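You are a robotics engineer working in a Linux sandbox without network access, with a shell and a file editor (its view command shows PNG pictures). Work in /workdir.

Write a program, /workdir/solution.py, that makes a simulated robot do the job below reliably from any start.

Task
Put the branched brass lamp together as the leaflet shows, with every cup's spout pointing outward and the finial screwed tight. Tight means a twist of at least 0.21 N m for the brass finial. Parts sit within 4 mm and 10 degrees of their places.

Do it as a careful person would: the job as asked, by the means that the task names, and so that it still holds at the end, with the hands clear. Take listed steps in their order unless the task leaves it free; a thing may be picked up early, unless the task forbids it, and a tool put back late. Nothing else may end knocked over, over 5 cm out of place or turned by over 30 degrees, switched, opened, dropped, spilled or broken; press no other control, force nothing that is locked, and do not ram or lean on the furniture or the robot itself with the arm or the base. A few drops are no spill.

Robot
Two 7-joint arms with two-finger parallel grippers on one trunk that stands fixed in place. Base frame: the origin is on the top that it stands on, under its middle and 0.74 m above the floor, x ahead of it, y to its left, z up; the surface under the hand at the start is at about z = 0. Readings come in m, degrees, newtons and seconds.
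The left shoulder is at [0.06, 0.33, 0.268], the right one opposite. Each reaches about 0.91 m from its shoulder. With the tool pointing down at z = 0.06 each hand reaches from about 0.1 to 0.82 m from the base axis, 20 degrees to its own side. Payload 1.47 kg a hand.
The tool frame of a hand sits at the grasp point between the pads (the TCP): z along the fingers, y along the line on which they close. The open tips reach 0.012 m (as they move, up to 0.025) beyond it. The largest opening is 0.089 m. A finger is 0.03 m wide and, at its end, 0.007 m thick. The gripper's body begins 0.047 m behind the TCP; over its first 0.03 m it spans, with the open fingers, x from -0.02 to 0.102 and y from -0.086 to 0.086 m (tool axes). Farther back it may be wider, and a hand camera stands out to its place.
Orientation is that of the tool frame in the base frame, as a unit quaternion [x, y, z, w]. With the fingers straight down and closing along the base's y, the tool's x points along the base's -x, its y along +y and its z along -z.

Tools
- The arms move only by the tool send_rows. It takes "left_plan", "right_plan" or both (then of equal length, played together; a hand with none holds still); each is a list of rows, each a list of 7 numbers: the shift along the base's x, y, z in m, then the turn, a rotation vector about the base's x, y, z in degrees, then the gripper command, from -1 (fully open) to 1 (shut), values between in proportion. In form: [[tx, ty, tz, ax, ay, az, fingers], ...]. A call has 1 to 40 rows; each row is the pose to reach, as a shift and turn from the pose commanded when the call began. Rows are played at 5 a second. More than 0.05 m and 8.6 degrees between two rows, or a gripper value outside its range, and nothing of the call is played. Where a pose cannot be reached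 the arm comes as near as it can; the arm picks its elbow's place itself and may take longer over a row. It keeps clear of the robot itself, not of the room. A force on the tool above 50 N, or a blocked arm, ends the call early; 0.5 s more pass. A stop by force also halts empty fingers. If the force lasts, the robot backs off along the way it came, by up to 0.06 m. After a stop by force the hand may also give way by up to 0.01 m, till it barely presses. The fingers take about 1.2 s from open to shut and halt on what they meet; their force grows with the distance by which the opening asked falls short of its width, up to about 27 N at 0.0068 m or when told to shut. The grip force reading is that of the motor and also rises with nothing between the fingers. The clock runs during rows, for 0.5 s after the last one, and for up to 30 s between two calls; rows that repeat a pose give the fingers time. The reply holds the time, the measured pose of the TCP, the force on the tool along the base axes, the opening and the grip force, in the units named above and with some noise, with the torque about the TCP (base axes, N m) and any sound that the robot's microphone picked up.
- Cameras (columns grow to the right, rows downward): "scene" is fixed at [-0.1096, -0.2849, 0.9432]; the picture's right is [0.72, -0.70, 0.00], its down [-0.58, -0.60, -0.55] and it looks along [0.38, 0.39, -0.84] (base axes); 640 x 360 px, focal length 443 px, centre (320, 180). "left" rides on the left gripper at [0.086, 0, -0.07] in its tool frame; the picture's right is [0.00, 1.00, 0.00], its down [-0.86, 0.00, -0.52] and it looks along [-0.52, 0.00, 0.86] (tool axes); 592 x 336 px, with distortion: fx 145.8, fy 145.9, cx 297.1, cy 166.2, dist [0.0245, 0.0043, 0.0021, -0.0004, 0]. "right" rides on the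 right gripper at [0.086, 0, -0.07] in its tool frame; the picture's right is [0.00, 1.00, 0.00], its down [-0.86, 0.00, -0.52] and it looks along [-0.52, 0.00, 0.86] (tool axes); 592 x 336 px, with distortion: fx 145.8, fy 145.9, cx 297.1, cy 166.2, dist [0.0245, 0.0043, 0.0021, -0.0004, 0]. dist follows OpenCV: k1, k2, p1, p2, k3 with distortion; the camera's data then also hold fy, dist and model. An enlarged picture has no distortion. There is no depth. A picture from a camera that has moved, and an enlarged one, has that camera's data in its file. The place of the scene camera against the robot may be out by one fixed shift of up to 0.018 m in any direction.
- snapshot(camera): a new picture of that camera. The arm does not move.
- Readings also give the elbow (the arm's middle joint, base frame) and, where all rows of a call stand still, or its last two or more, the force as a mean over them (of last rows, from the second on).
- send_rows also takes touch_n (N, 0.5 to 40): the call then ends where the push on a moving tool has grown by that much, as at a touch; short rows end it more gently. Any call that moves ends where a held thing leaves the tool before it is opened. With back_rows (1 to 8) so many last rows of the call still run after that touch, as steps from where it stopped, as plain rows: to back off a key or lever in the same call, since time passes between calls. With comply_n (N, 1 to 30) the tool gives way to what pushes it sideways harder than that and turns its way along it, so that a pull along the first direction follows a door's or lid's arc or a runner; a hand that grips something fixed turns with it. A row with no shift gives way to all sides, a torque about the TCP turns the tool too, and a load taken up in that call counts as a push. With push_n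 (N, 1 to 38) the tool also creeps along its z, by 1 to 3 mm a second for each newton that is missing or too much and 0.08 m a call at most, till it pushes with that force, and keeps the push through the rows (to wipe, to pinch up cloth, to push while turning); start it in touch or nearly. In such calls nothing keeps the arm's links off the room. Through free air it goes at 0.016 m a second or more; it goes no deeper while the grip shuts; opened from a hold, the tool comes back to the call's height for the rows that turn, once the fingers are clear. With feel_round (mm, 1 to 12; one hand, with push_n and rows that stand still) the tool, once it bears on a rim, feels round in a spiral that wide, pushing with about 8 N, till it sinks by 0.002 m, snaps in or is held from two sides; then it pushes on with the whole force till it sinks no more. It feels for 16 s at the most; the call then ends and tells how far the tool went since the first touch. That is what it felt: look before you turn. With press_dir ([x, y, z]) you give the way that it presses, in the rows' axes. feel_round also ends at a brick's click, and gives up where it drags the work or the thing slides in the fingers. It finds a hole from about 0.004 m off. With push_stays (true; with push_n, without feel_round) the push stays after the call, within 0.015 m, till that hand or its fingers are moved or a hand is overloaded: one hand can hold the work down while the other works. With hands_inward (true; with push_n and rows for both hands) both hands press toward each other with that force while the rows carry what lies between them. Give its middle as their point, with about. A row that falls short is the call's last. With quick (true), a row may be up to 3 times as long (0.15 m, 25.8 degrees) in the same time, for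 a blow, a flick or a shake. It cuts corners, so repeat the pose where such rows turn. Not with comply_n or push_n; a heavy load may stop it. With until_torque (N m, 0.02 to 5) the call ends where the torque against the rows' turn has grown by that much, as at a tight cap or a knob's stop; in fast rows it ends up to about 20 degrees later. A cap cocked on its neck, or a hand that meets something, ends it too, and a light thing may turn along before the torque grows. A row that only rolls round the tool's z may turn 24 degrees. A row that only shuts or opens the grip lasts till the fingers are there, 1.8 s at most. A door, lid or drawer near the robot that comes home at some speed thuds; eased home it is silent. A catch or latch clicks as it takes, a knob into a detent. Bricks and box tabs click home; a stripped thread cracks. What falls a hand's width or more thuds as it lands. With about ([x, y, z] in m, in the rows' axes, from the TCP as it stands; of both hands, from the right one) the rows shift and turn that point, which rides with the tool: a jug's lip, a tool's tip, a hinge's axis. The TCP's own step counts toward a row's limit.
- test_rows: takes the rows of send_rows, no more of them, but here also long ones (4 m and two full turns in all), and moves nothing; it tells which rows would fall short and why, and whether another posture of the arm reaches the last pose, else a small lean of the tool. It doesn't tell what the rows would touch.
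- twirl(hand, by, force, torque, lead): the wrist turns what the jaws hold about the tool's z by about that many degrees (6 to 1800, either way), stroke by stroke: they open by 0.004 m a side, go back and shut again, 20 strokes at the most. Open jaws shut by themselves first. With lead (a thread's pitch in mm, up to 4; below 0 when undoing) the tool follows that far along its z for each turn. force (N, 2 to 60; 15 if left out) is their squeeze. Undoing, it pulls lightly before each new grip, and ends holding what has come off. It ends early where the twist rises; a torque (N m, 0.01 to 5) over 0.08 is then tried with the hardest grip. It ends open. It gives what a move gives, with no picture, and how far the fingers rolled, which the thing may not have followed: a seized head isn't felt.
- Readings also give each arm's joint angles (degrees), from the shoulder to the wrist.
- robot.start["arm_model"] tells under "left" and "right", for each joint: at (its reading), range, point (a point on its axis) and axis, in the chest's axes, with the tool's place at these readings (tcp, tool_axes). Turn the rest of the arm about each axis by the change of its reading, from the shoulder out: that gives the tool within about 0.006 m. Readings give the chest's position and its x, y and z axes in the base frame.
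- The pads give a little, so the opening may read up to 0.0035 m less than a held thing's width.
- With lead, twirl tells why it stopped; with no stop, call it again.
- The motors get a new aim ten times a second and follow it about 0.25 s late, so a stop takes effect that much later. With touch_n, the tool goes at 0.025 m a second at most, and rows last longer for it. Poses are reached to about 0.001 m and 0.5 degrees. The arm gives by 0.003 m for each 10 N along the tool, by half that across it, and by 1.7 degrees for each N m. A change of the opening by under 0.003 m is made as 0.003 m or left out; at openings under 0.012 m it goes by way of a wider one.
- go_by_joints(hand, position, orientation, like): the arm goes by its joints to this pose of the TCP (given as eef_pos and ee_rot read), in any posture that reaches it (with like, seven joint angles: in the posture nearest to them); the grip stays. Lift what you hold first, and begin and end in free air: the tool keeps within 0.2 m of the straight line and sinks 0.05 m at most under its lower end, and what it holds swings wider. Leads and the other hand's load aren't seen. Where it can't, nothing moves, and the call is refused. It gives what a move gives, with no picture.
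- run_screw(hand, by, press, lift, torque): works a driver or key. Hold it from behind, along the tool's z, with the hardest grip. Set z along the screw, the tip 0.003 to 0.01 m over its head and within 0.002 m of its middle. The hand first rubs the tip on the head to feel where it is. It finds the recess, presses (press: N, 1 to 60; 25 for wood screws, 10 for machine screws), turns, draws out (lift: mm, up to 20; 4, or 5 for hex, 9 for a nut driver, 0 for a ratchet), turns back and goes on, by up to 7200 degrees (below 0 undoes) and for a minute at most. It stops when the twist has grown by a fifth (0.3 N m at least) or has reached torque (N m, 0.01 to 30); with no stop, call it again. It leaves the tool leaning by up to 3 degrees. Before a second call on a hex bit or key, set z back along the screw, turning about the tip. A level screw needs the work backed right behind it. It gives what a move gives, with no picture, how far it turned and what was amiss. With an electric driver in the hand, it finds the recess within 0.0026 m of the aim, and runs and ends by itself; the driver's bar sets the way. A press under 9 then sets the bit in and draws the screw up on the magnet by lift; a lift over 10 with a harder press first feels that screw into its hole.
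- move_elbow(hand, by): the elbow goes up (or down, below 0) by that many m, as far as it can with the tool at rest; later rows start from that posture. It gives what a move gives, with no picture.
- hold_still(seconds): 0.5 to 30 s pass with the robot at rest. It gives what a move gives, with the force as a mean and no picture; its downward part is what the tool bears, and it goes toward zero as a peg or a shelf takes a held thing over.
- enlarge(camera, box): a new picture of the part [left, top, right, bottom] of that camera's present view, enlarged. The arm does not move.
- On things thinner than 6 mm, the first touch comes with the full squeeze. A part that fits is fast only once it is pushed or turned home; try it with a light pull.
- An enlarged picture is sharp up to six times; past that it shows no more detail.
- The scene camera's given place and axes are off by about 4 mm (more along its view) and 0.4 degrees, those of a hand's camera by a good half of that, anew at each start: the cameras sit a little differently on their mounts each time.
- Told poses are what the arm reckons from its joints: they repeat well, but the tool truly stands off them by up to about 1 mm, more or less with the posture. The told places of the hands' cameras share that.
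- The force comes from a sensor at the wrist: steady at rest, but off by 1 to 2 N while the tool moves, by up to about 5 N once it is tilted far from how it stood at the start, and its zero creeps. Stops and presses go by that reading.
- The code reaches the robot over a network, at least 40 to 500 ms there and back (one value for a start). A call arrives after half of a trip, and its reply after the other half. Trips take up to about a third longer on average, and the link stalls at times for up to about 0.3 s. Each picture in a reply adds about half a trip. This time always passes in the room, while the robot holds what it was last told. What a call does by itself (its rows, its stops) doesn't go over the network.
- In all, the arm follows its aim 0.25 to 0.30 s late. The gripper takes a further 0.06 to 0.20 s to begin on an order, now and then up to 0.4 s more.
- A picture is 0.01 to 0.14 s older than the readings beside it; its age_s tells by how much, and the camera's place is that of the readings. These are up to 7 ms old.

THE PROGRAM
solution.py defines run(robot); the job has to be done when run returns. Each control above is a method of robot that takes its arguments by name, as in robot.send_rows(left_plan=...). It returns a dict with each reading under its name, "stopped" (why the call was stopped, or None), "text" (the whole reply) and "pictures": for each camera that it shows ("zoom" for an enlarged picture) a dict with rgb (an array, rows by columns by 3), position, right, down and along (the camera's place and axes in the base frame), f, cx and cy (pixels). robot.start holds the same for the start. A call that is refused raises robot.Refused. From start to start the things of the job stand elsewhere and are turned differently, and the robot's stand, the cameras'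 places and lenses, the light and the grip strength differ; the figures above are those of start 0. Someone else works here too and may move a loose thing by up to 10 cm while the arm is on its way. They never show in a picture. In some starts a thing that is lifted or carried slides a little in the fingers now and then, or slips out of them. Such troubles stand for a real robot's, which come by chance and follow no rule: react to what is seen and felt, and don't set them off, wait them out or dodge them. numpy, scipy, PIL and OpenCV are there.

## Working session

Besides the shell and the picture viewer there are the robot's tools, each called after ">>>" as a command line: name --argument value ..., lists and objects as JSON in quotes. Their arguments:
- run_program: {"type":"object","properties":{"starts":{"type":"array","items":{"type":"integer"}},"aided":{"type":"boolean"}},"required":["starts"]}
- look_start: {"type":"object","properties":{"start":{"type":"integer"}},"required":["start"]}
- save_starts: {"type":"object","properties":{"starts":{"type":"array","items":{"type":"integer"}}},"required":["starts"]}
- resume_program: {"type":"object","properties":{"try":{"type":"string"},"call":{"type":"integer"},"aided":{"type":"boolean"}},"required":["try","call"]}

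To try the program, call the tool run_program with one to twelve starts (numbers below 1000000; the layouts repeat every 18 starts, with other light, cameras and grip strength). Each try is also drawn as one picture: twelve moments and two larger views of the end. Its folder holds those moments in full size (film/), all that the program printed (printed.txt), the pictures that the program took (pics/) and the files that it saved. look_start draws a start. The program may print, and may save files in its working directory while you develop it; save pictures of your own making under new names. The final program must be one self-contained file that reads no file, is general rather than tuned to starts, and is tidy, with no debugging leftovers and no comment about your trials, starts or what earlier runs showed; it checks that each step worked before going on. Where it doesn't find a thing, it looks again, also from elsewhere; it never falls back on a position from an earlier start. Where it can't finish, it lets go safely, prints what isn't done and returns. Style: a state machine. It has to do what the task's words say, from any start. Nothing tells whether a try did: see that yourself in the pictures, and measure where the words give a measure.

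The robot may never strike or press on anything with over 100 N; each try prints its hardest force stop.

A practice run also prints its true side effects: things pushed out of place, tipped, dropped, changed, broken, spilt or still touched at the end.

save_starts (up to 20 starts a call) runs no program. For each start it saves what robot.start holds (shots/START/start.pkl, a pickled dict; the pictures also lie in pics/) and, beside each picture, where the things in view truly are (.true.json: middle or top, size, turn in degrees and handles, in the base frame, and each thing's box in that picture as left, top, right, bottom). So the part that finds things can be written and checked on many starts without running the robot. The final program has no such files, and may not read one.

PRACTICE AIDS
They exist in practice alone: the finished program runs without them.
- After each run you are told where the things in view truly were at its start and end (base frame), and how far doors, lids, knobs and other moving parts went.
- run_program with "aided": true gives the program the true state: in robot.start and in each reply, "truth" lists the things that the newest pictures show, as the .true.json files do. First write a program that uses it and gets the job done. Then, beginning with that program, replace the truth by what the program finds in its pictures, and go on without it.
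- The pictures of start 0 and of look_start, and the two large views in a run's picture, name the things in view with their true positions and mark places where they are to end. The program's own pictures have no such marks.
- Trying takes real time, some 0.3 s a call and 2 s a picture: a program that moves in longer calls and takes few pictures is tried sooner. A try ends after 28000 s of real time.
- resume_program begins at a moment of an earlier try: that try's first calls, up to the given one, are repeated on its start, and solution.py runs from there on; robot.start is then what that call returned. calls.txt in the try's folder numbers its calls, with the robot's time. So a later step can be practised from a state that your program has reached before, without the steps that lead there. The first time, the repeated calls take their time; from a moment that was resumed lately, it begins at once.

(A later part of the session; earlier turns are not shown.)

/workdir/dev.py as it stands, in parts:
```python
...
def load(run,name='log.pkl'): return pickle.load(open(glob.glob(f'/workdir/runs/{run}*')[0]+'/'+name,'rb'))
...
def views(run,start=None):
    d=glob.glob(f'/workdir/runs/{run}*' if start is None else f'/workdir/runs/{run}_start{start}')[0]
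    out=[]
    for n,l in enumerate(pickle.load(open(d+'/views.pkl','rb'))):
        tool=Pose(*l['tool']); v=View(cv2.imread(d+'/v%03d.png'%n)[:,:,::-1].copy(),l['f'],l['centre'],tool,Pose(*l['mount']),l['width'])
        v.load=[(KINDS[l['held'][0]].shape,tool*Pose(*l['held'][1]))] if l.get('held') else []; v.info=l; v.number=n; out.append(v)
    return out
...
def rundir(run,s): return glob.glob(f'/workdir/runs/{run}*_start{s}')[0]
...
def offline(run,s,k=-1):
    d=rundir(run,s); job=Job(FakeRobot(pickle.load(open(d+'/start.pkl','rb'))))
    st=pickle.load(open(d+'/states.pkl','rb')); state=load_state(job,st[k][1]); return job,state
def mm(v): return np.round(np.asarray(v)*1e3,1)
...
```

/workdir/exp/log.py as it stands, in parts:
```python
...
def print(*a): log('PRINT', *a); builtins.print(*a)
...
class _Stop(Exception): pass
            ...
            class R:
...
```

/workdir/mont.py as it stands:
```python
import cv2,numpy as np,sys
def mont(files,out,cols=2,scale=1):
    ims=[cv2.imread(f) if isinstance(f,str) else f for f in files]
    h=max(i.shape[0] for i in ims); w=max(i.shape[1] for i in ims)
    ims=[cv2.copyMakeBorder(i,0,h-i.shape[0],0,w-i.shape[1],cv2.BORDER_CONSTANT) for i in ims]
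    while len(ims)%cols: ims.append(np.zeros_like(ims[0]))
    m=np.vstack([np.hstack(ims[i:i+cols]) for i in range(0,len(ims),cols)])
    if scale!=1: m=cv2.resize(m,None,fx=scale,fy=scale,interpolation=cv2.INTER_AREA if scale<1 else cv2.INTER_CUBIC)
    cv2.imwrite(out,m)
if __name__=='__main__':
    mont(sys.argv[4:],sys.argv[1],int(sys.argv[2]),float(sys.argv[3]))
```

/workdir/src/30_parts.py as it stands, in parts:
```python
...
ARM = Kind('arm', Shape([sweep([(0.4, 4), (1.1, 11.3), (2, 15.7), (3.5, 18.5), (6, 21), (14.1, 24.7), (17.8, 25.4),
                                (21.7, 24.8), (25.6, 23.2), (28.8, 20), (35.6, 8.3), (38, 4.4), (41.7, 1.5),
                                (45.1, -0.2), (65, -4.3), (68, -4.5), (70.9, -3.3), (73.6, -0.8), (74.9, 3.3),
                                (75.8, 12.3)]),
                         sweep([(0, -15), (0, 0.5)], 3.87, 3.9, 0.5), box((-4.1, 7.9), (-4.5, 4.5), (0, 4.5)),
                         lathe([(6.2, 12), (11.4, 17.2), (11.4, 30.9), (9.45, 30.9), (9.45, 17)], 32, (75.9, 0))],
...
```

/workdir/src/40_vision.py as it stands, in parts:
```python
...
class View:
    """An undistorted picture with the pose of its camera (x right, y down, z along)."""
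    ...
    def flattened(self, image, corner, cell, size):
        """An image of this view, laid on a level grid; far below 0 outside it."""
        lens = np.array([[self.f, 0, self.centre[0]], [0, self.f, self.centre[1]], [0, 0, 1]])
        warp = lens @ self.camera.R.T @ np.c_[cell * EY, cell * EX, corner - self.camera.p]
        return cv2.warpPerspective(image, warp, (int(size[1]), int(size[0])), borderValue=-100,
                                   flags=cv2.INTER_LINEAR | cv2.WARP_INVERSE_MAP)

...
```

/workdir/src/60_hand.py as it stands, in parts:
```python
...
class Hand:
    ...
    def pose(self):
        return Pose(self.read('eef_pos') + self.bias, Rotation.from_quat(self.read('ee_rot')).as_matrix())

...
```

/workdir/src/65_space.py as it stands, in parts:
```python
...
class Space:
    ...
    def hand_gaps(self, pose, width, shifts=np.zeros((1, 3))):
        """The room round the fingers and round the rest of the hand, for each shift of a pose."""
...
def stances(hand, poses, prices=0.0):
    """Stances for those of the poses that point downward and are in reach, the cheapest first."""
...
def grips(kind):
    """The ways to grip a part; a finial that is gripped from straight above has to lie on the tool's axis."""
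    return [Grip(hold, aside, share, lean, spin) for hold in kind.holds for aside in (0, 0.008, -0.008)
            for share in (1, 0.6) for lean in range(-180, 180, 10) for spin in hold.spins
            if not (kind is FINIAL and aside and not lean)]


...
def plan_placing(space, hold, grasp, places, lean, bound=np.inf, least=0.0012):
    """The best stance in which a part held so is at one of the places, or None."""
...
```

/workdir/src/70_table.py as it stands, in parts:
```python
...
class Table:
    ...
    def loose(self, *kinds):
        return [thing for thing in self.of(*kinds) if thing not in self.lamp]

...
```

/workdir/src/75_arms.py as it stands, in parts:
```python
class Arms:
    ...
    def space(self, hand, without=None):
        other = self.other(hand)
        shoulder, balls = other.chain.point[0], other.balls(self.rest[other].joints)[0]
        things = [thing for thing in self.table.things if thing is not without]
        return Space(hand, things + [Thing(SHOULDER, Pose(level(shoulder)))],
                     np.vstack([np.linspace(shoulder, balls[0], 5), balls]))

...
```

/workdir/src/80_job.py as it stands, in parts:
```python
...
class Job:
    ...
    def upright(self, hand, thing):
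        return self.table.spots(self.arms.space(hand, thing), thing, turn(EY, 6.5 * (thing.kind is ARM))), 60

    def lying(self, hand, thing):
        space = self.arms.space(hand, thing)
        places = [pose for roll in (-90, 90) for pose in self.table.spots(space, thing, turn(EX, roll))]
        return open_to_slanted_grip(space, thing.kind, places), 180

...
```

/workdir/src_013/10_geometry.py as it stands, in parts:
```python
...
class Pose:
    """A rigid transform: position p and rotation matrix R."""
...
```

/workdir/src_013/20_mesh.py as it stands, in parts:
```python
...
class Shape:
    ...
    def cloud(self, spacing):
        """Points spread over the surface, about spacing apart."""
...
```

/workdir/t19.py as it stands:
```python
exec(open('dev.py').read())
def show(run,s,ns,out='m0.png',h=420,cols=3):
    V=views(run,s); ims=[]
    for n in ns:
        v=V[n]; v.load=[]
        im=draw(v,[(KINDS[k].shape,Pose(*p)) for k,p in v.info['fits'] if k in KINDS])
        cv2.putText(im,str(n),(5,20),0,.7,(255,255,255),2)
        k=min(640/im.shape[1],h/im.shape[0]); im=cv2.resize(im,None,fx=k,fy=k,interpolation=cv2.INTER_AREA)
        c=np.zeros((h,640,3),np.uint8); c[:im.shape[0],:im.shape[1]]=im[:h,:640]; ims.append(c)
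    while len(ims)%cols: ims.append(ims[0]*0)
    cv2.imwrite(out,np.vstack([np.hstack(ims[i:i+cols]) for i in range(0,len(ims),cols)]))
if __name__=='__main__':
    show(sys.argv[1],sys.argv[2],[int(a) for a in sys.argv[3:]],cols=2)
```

```bash
cd /workdir && ls runs | tr '\n' ' '; cat > t23.py <<'EOF'
from dev import *
out=[]
for run,s in [('016',0),('011',1),('011',2),('011',3),('011',4),('016',5),('011',6),('016',7),('011',8),('013',9),('013',10),('016',11),('016',12),('013',13),('013',14),('016',15)]:
    d=rundir(run,s); L=pickle.load(open(d+'/views.pkl','rb'))[:12]; acc=[]
    for n,l in enumerate(L):
        if l['tool'][0][2]<.35 or abs(l['tool'][1][0][0]-1)>.01 or l.get('held'): continue
        v=View(cv2.imread(d+'/v%03d.png'%n)[:,:,::-1].copy(),l['f'],l['centre'],Pose(*l['tool']),Pose(*l['mount']),l['width'])
        im=v.flattened(v.rgb.astype(np.float32),np.array([-.05,-.85,0]),.0036,(230,472))
        im[im.min(2)<=0]=np.nan; acc.append(im)
    m=np.nan_to_num(np.nanmedian(acc,0)).astype(np.uint8)[::-1,::-1,::-1].copy()
    cv2.putText(m,str(s),(5,20),0,.7,(0,0,255),2); out.append(m)
cv2.imwrite('m0.png',np.vstack([np.hstack(out[i:i+4]) for i in range(0,16,4)]))
EOF
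python3 t23.py 2>/dev/null
```

```text
002_start7 003_start4 004_start7 005_start3 006_start7 007_start5 008_start3 009_start6 010_start11 010_start12 010_start17 010_start2 010_start5 010_start8 011_start0 011_start1 011_start2 011_start3 011_start4 011_start5 011_start6 011_start7 011_start8 012_start4 012_start7 012_start9 013_start10 013_start13 013_start14 013_start4 013_start7 013_start9 014_start13 015_start13 016_start0 016_start11 016_start12 016_start15 016_start5 016_start7 
```

View /workdir/m0.png

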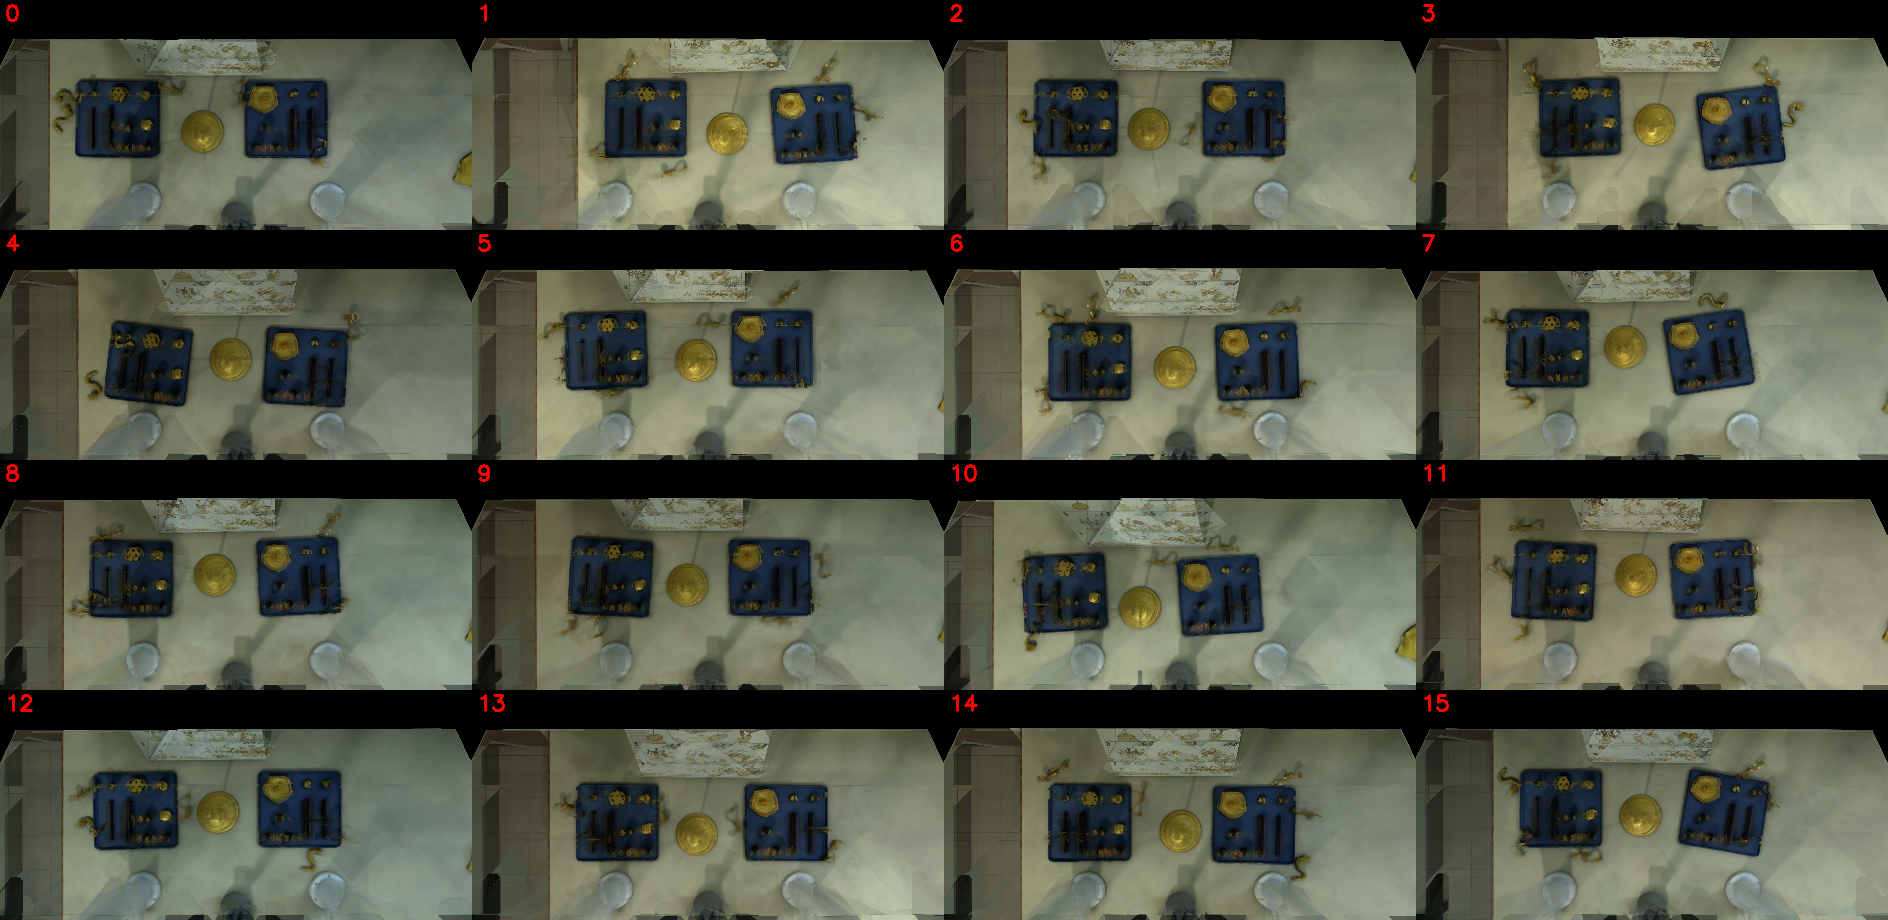

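```bash
cd /workdir && cat > t20.py <<'EOF'
from dev import *
job,state=offline('016',0,-1); T=job.table
t=T.loose(ARM)[0]; print(t.pose.R, mm(t.pose(ARM.holds[0].point)))
for hand in job.arms.hands:
    sp=job.arms.space(hand)
    sl=[g for g in grips(ARM) if g.price<=1 and 35<g.lean<55]
    print(hand.name,len(sl),[(round(s.price,1),sl[s.number].family,np.round(s.joints), mm(next(sp.hand_gaps(s.pose,.034)))) for s in stances(hand,[t.pose*g.pose for g in sl])][:12])
    pl=job.lying(hand,t)[0]; print([(mm(p(ARM.shape.middle)),round(p.yaw),round(p.R[2,1])) for p in pl])
    print(plan_placing.__name__, len(job.upright(hand,t)[0]))
EOF
python3 t20.py
```

```text
[[ 0.008  -0.0031  1.    ]
 [-0.996  -0.0896  0.0077]
 [ 0.0895 -0.996  -0.0038]] [ 168.9 -140.1   11.1]
left 64 [(np.float64(0.6), (-0.008, 0.6, -50), array([ 54.,  35.,   6., 110.,  39.,  60.,  32.]), array([-9.6, -6.7])), (np.float64(0.6), (0, 0.6, -50), array([ 55.,  34.,   6., 111.,  39.,  60.,  32.]), array([-4.4, -6.6])), (np.float64(0.6), (-0.008, 1, -50), array([ 55.,  35.,   6., 110.,  39.,  60.,  32.]), array([-12.3,  -6. ])), (np.float64(0.6), (0, 1, -50), array([ 55.,  34.,   6., 111.,  40.,  60.,  32.]), array([-7.2, -6. ])), (np.float64(0.6), (0.008, 0.6, -50), array([ 56.,  32.,   6., 112.,  40.,  60.,  32.]), array([ 0.7, -6.2])), (np.float64(0.6), (0.008, 1, -50), array([ 56.,  33.,   6., 112.,  40.,  60.,  32.]), array([-2. , -5.2])), (np.float64(0.6), (0, 1, -50), array([58., 40.,  5., 99., 29., 72., 49.]), array([-9. , -1.9])), (np.float64(0.7), (0, 1, -50), array([ 53.,  30.,   7., 120.,  54.,  53.,  10.]), array([-12.4,  -8.6])), (np.float64(0.9), (-0.008, 0.6, -40), array([ 51.,  41.,   7., 103.,  41.,  70.,  29.]), array([-11.8, -27.9])), (np.float64(0.9), (0, 0.6, -40), array([ 51.,  40.,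   7., 104.,  41.,  70.,  29.]), array([ -5.6, -21.8])), (np.float64(0.9), (0.008, 0.6, -40), array([ 52.,  39.,   7., 105.,  42.,  71.,  29.]), array([  0.5, -15.6])), (np.float64(0.9), (-0.008, 1, -40), array([ 51.,  42.,   7., 103.,  41.,  70.,  28.]), array([-14.1, -30.2]))]
[(array([421.6, 394. ,  15.4]), 120, 1), (array([421.6, 394. ,  15.4]), 90, 1), (array([431.6, 444. ,  15.4]), -90, -1), (array([431.6, 494. ,  15.4]), -90, -1), (array([431.6, 444. ,  15.4]), 90, 1), (array([431.6, 494. ,  15.4]), 90, 1), (array([411.6, 344. ,  15.4]), 150, 1), (array([411.6, 344. ,  15.4]), 0, -1), (array([151.6, 554. ,  11.4]), 120, 1), (array([151.6, 554. ,  11.4]), 90, 1), (array([151.6, 554. ,  11.4]), 30, -1), (array([421.6, 394. ,  15.4]), 30, -1), (array([ 151.6, -106. ,   11.4]), -90, -1), (array([ 151.6, -106. ,   11.4]), 90, 1), (array([ 151.6, -106. ,   11.4]), -120, -1), (array([151.6, 554. ,  11.4]), 60, -1)]
plan_placing 59
right 64 [(np.float64(0.8), (0, 1, -50), array([ 44.,  14.,   1., 143.,  16.,  65.,  39.]), array([-12.4,  -8.6])), (np.float64(0.9), (-0.008, 0.6, -50), array([ 37.,  10.,   1., 149.,  23.,  59.,  21.]), array([-9.6, -6.7])), (np.float64(0.9), (-0.008, 1, -50), array([ 38.,  10.,   1., 149.,  24.,  59.,  21.]), array([-12.3,  -6. ])), (np.float64(0.9), (0, 0.6, -50), array([ 38.,   8.,   1., 150.,  24.,  60.,  22.]), array([-4.4, -6.6])), (np.float64(0.9), (0, 1, -50), array([ 39.,   8.,   1., 150.,  24.,  59.,  21.]), array([-7.2, -6. ])), (np.float64(0.9), (0.008, 0.6, -50), array([ 39.,   6.,   1., 151.,  24.,  60.,  22.]), array([ 0.7, -6.2])), (np.float64(0.9), (0.008, 1, -50), array([ 40.,   7.,   1., 151.,  25.,  60.,  22.]), array([-2. , -5.2])), (np.float64(1.0), (-0.008, 0.6, -40), array([ 33.,  19.,   2., 142.,  24.,  68.,  18.]), array([-11.8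, -27.9])), (np.float64(1.0), (-0.008, 1, -40), array([ 33.,  19.,   2., 142.,  24.,  67.,  17.]), array([-14.1, -30.2])), (np.float64(1.0), (0, 0.6, -40), array([ 34.,  17.,   1., 143.,  25.,  68.,  18.]), array([ -5.6, -21.8])), (np.float64(1.0), (0, 1, -40), array([ 34.,  17.,   1., 143.,  25.,  68.,  18.]), array([ -7.9, -24. ])), (np.float64(1.0), (0, 1, -40), array([ 39.,  22.,   1., 137.,  19.,  73.,  34.]), array([-13.2, -25.4]))]
[(array([ 151.6, -106. ,   11.4]), 30, -1), (array([ 151.6, -106. ,   11.4]), 90, 1), (array([181.6, -16. ,  11.4]), -120, -1), (array([ 151.6, -106. ,   11.4]), -90, -1), (array([ 151.6, -106. ,   11.4]), -120, -1)]
plan_placing 59
```

```bash
cd /workdir && python3 t19.py 016 15 41 43 47 48 49 50; grep -E '^ *[0-9]+\.[0-9] #' runs/016_start15/log.txt | cut -c1-210 | sed -n '/^ 400.5/,/^ 470/p' | head -30;  for s in 0 7 15; do grep -E '^ *[0-9]+\.[0-9] #' runs/016_start$s/log.txt | cut -c1-260 | grep -B4 -A3 slipped; done
```

```text
 400.5 #375    regard arm 48 found 0.65 n 96 grip [10.4 -0.3 28.6] moved [-1.2  0.   3. ] [  0.2 -60.    0.5] w 22.3
 400.5 #375 STATE set_down right arm 5 cpu 2.2 
 410.0 #384    regard arm 49 found 0.63 n 84 grip [ 9.5  0.2 27.3] moved [-2.   0.5  1.6] [ 24.8 -12.6  69.4] w 22.3
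 419.2 #385    call send_rows {'touch_n': 1.5} [375.8 225.4  59.5] F [0.4, 1.1, 0.1] M [-0.09, 0.04, -0.04] w 0.0223 | row 28: TOUCH 
 420.3 #386    call send_rows {'touch_n': 1.5} [376.  225.   59.5] F [0.3, 0.6, -0.2] M [-0.08, 0.0, -0.02] w 0.0223 | row 2: TOUCH 
 423.6 #389    fit arm [50] found 0.94 n 186 [413.  246.6  24. ] moved [2.6 0.3 2.8] [ 0.  -0.6 -3. ]
 423.6 #389 STATE choose right arm 5 cpu 2.7 
 423.6 #389 STATE pick left arm 5 cpu 0.3 price 1.4 lean 10 az -62 q [ 23.  -2.  -0. 153. -21.  34. -21.] at [413.  246.6  24. ] tilt 7 hold 0
 444.6 #400    fit arm [51] found 0.95 n 183 [415.1 247.6  22.8] moved [ 2.   1.  -1.2] [0.3 0.2 0.5]
 444.6 #400    fit cup [51] found 0.93 n 106 [328.4 281.2  20.1] moved [ 0.4 -0.2 -0.1] [0.  0.  0.2]
 444.6 #400    fit tray [51] found 0.88 n 83 [350.8 321.8  12.5] moved [-0.2  0.8 -0.1] [-0.  -0.   0.1]
 452.1 #405    regard arm 52 found 0.95 n 177 grip [ 1.9 -0.1 16. ] moved [ 2.  -0.1  0.2] [ 0.1 -2.  -0.2] w 22.3
 452.1 #405 STATE carry left arm 5 cpu 0.5 
 457.5 #407 STATE plug left arm 5 cpu 0.1 price 0.1 lean 8 az 15 q [ 50.  10.   1. 118.   9.  56.  60.]
 457.5 #411    fit foot [53] found 0.95 n 86 [324.7  38.5 117.8] moved [ 1.9  2.1 -0.2] [ 0. -0.  0.]
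 459.9 #414    regard arm 54 found 0.93 n 176 grip [ 1.3 -0.2 16.7] moved [-0.6 -0.1  0.8] [0.2 0.1 0.3] w 22.3
 459.9 #414    fit hub [54] found 0.95 n 192 [324.8  38.1  99. ] moved [ 0.4 -0.1 -0.9] [ 0.  -0.   0.4]
 461.6 #417    regard arm 55 found 0.97 n 178 grip [ 1.2 -0.2 16.9] moved [-0.1 -0.   0.2] [ 0.1  0.1 -0.1] w 22.3
 461.6 #417    fit hub [54, 55] found 0.96 n 342 [324.5  38.1  98.9] moved [-0.4 -0.1 -0.1] [ 0. -0.  0.]
 466.1 #420    entry off [ 0.8 -0.6 -4.6] [ 0.4  0.1 -0.3] short 0.7 F [ 0.5 -0.3 -0.3] M [0.03 0.06 0.  ]
 468.9 #422    call send_rows {'touch_n': 3} [351.6 -55.8 149.6] F [0.3, -0.4, -0.3] M [0.01, 0.03, 0.01] w 0.0223 | row 6: TOUCH 
 470.1 #423    call send_rows {'touch_n': 3} [351.8 -55.8 149.9] F [0.6, -0.3, 0.2] M [0.06, 0.12, 0.01] w 0.0223 | row 3: TOUCH 
 879.8 #718 STATE pick left arm 9 cpu 3.4 price 2.1 lean 0 az -30 q [ 77.  20.   1. 129.   6.  28.  43.] at [ 153.4 -106.8    7.5] tilt 90 hold 0
 885.3 #721    fit arm [115] found 0.90 n 189 [ 153.2 -106.8    7.3] moved [-0.2  0.  -0.1] [0.4 0.4 0.1]
 885.3 #721    fit tray [115] found 1.00 n 22 [ 349.7 -180.6   13.5] moved [0.2 0.2 0. ] [-0.   0.   0.1]
 892.4 #725    call send_rows {} [ 154.8 -139.9   89.3] F [-0.7, -1.0, 0.1] M [0.15, -0.11, -0.02] w 0.0 | row 6: the held thing left the tool 
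 892.4 #725 PRINT pick: the arm slipped
 892.4 #725 STATE recover left arm 9 cpu 0.2 
 894.0 #726    call hold_still {'seconds': 1} [ 154.8 -140.    89.2] F [-0.6, -1.0, -0.1] M [0.14, -0.09, -0.01] w 0.0 |  
 898.6 #728 STATE survey left arm 9 cpu 0.0 
 824.4 #641 STATE pick right cup 15 cpu 1.4 price 1.4 lean 20 az 10 q [ 32.  -9.  -0. 160.  10.  48.  14.] at [ 243.  -188.    19.7] tilt 0 hold 0
 843.9 #651    fit cup [102] found 0.80 n 200 [ 242.6 -185.8   19.9] moved [-0.4  2.2  0.2] [-0.   0.1 -0.8]
 843.9 #651    fit tray [102] found 0.80 n 141 [ 337.4 -206.    13.4] moved [-0.3  1.3 -0.6] [ 0.1 -0.1  0.1]
 852.1 #655    call send_rows {} [ 244.2 -185.5  106. ] F [-0.4, 0.5, 0.1] M [-0.06, -0.06, 0.02] w 0.0203 | row 7: the held thing left the tool 
 852.1 #655 PRINT pick: the cup slipped
 852.1 #655 STATE recover right cup 15 cpu 0.4 
 853.7 #656    call hold_still {'seconds': 1} [ 244.2 -185.5  106. ] F [-0.4, 0.6, 0.0] M [-0.08, -0.06, 0.03] w 0.0 |  
 858.8 #658 STATE survey right cup 15 cpu 0.0 
1068.9 #886 STATE pick left ring 16 cpu 5.1 price 2.7 lean 20 az 45 q [ 13.  -1.   1. 155.  28.  40.  35.] at [331.4 213.5  11.3] tilt 0 hold 0
1095.4 #896    fit ring [139] found 0.93 n 130 [331.2 213.2  11.2] moved [-0.2 -0.4 -0.1] [-0.1  0.1  0.1]
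1095.4 #896    fit tray [139] found 0.68 n 120 [348.7 321.9  13. ] moved [-2.6  0.3  0.2] [-0.1 -0.1  0.2]
1103.1 #900    call send_rows {} [330.  212.9  89.1] F [0.8, 0.3, 0.0] M [-0.04, 0.09, 0.01] w 0.0156 | row 6: the held thing left the tool 
1103.1 #900 PRINT pick: the ring slipped
1103.1 #900 STATE recover left ring 16 cpu 0.4 
1104.7 #901    call hold_still {'seconds': 1} [329.9 212.8  89. ] F [0.8, 0.3, 0.0] M [-0.05, 0.08, 0.01] w 0.0 |  
1109.7 #903 STATE survey left ring 16 cpu 0.0 
```

View /workdir/m0.png

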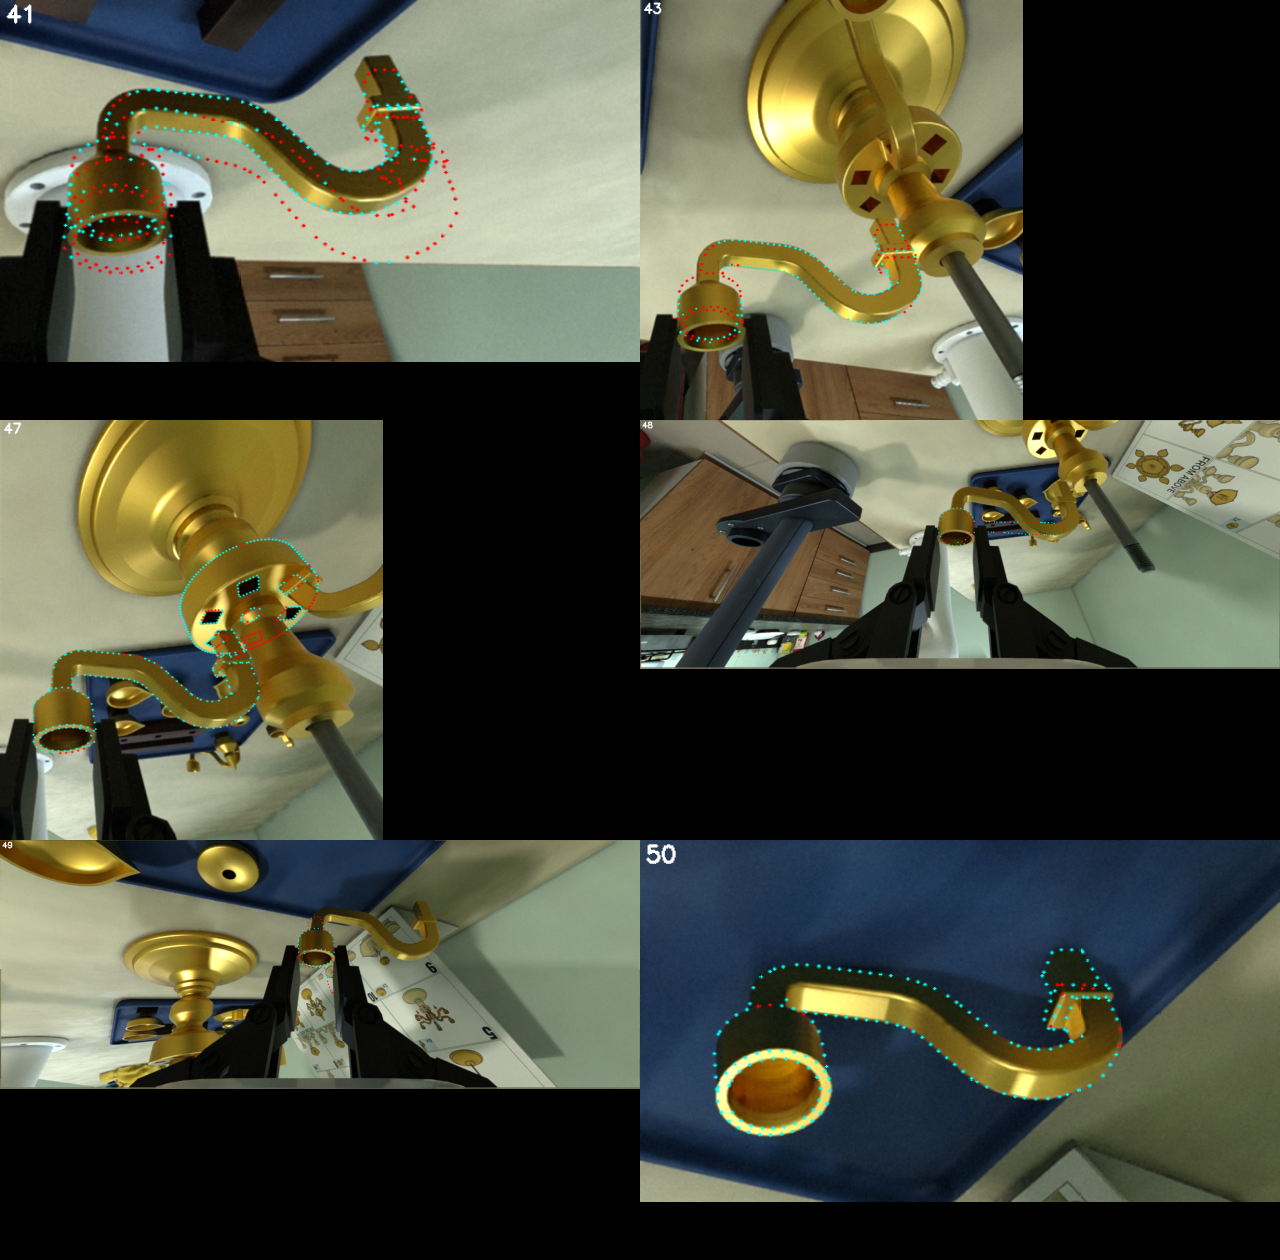

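```bash
cd /workdir && cp -r src src_016 && cat > t20.py <<'EOF'
from dev import *
P=ARM.shape.cloud(.0007)*1e3; P=P[np.abs(P[:,1])<3.5][:,[0,2]]
def grip(c,deg,reach=11):
    n=np.array([np.cos(np.radians(deg)),np.sin(np.radians(deg))]); t=np.array([-n[1],n[0]])
    a,b=(P-c)@t,(P-c)@n; k=(np.abs(a)<15)&(np.abs(b)<reach)
    lo,hi=b[k].min(),b[k].max(); rest=(np.abs(a)<15)&~k
    return hi-lo,c+n*(hi+lo)/2,(b[rest&(b>0)].min(initial=99)-hi,lo-b[rest&(b<0)].max(initial=-99))
for c in [(33,12),(34,10),(35,8.5),(36,7)]:
    print(c,[(d,round(grip(np.array(c),d)[0],1)) for d in range(25,60,4)])
print(grip(np.array([34,10]),41)); print(grip(np.array([35,8.5]),43))
for c in [(2,-2),(2,-5),(2,0)]: print(c,[(d,round(grip(np.array(c),d,9)[0],1)) for d in range(-12,13,4)],grip(np.array(c),0,9))
for c in [(53,-2),(50,-1)]: print(c,[(d,round(grip(np.array(c),d,10)[0],1)) for d in range(60,90,4)],grip(np.array(c),72,10))
EOF
python3 t20.py
```

```text
(33, 12) [(25, np.float64(20.8)), (29, np.float64(16.8)), (33, np.float64(13.5)), (37, np.float64(10.7)), (41, np.float64(11.3)), (45, np.float64(12.5)), (49, np.float64(14.0)), (53, np.float64(15.6)), (57, np.float64(17.4))]
(34, 10) [(25, np.float64(17.9)), (29, np.float64(16.5)), (33, np.float64(13.9)), (37, np.float64(12.3)), (41, np.float64(11.3)), (45, np.float64(12.5)), (49, np.float64(14.0)), (53, np.float64(15.6)), (57, np.float64(17.4))]
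(35, 8.5) [(25, np.float64(16.6)), (29, np.float64(15.3)), (33, np.float64(14.7)), (37, np.float64(13.9)), (41, np.float64(12.7)), (45, np.float64(12.5)), (49, np.float64(13.8)), (53, np.float64(15.4)), (57, np.float64(17.2))]
(36, 7) [(25, np.float64(16.2)), (29, np.float64(15.1)), (33, np.float64(14.7)), (37, np.float64(14.8)), (41, np.float64(14.1)), (45, np.float64(12.7)), (49, np.float64(13.7)), (53, np.float64(15.2)), (57, np.float64(16.5))]
(np.float64(11.34215266802116), array([34.7673, 10.667 ]), (np.float64(21.062414462273917), np.float64(18.70099387885271)))
(np.float64(12.095459901674136), array([36.0581,  9.4867]), (np.float64(20.021368094520483), np.float64(18.497453545446394)))
(2, -2) [(-12, np.float64(13.0)), (-8, np.float64(12.5)), (-4, np.float64(12.3)), (0, np.float64(12.0)), (4, np.float64(13.1)), (8, np.float64(14.4)), (12, np.float64(15.6))] (np.float64(12.000000000000004), array([ 1.9, -2. ]), (np.float64(20.369309919879836), np.float64(92.9)))
(2, -5) [(-12, np.float64(12.9)), (-8, np.float64(12.5)), (-4, np.float64(12.3)), (0, np.float64(12.0)), (4, np.float64(13.1)), (8, np.float64(14.4)), (12, np.float64(15.6))] (np.float64(12.000000000000004), array([ 1.9, -5. ]), (np.float64(22.147598524361477), np.float64(92.9)))
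(2, 0) [(-12, np.float64(13.0)), (-8, np.float64(12.5)), (-4, np.float64(12.3)), (0, np.float64(12.0)), (4, np.float64(13.1)), (8, np.float64(14.6)), (12, np.float64(17.1))] (np.float64(12.000000000000004), array([1.9, 0. ]), (np.float64(19.226751467875683), np.float64(92.9)))
(53, -2) [(60, np.float64(16.6)), (64, np.float64(15.8)), (68, np.float64(15.3)), (72, np.float64(12.6)), (76, np.float64(11.2)), (80, np.float64(12.7)), (84, np.float64(15.0)), (88, np.float64(15.9))] (np.float64(12.647425428062698), array([53.4945, -0.4781]), (np.float64(4.482835097855668), np.float64(94.27647983413064)))
(50, -1) [(60, np.float64(15.3)), (64, np.float64(13.2)), (68, np.float64(11.9)), (72, np.float64(13.1)), (76, np.float64(14.3)), (80, np.float64(14.6)), (84, np.float64(15.7)), (88, np.float64(16.6))] (np.float64(13.096568652799117), array([50.5565,  0.7126]), (np.float64(10.155869892083293), np.float64(94.25247430096033)))
```

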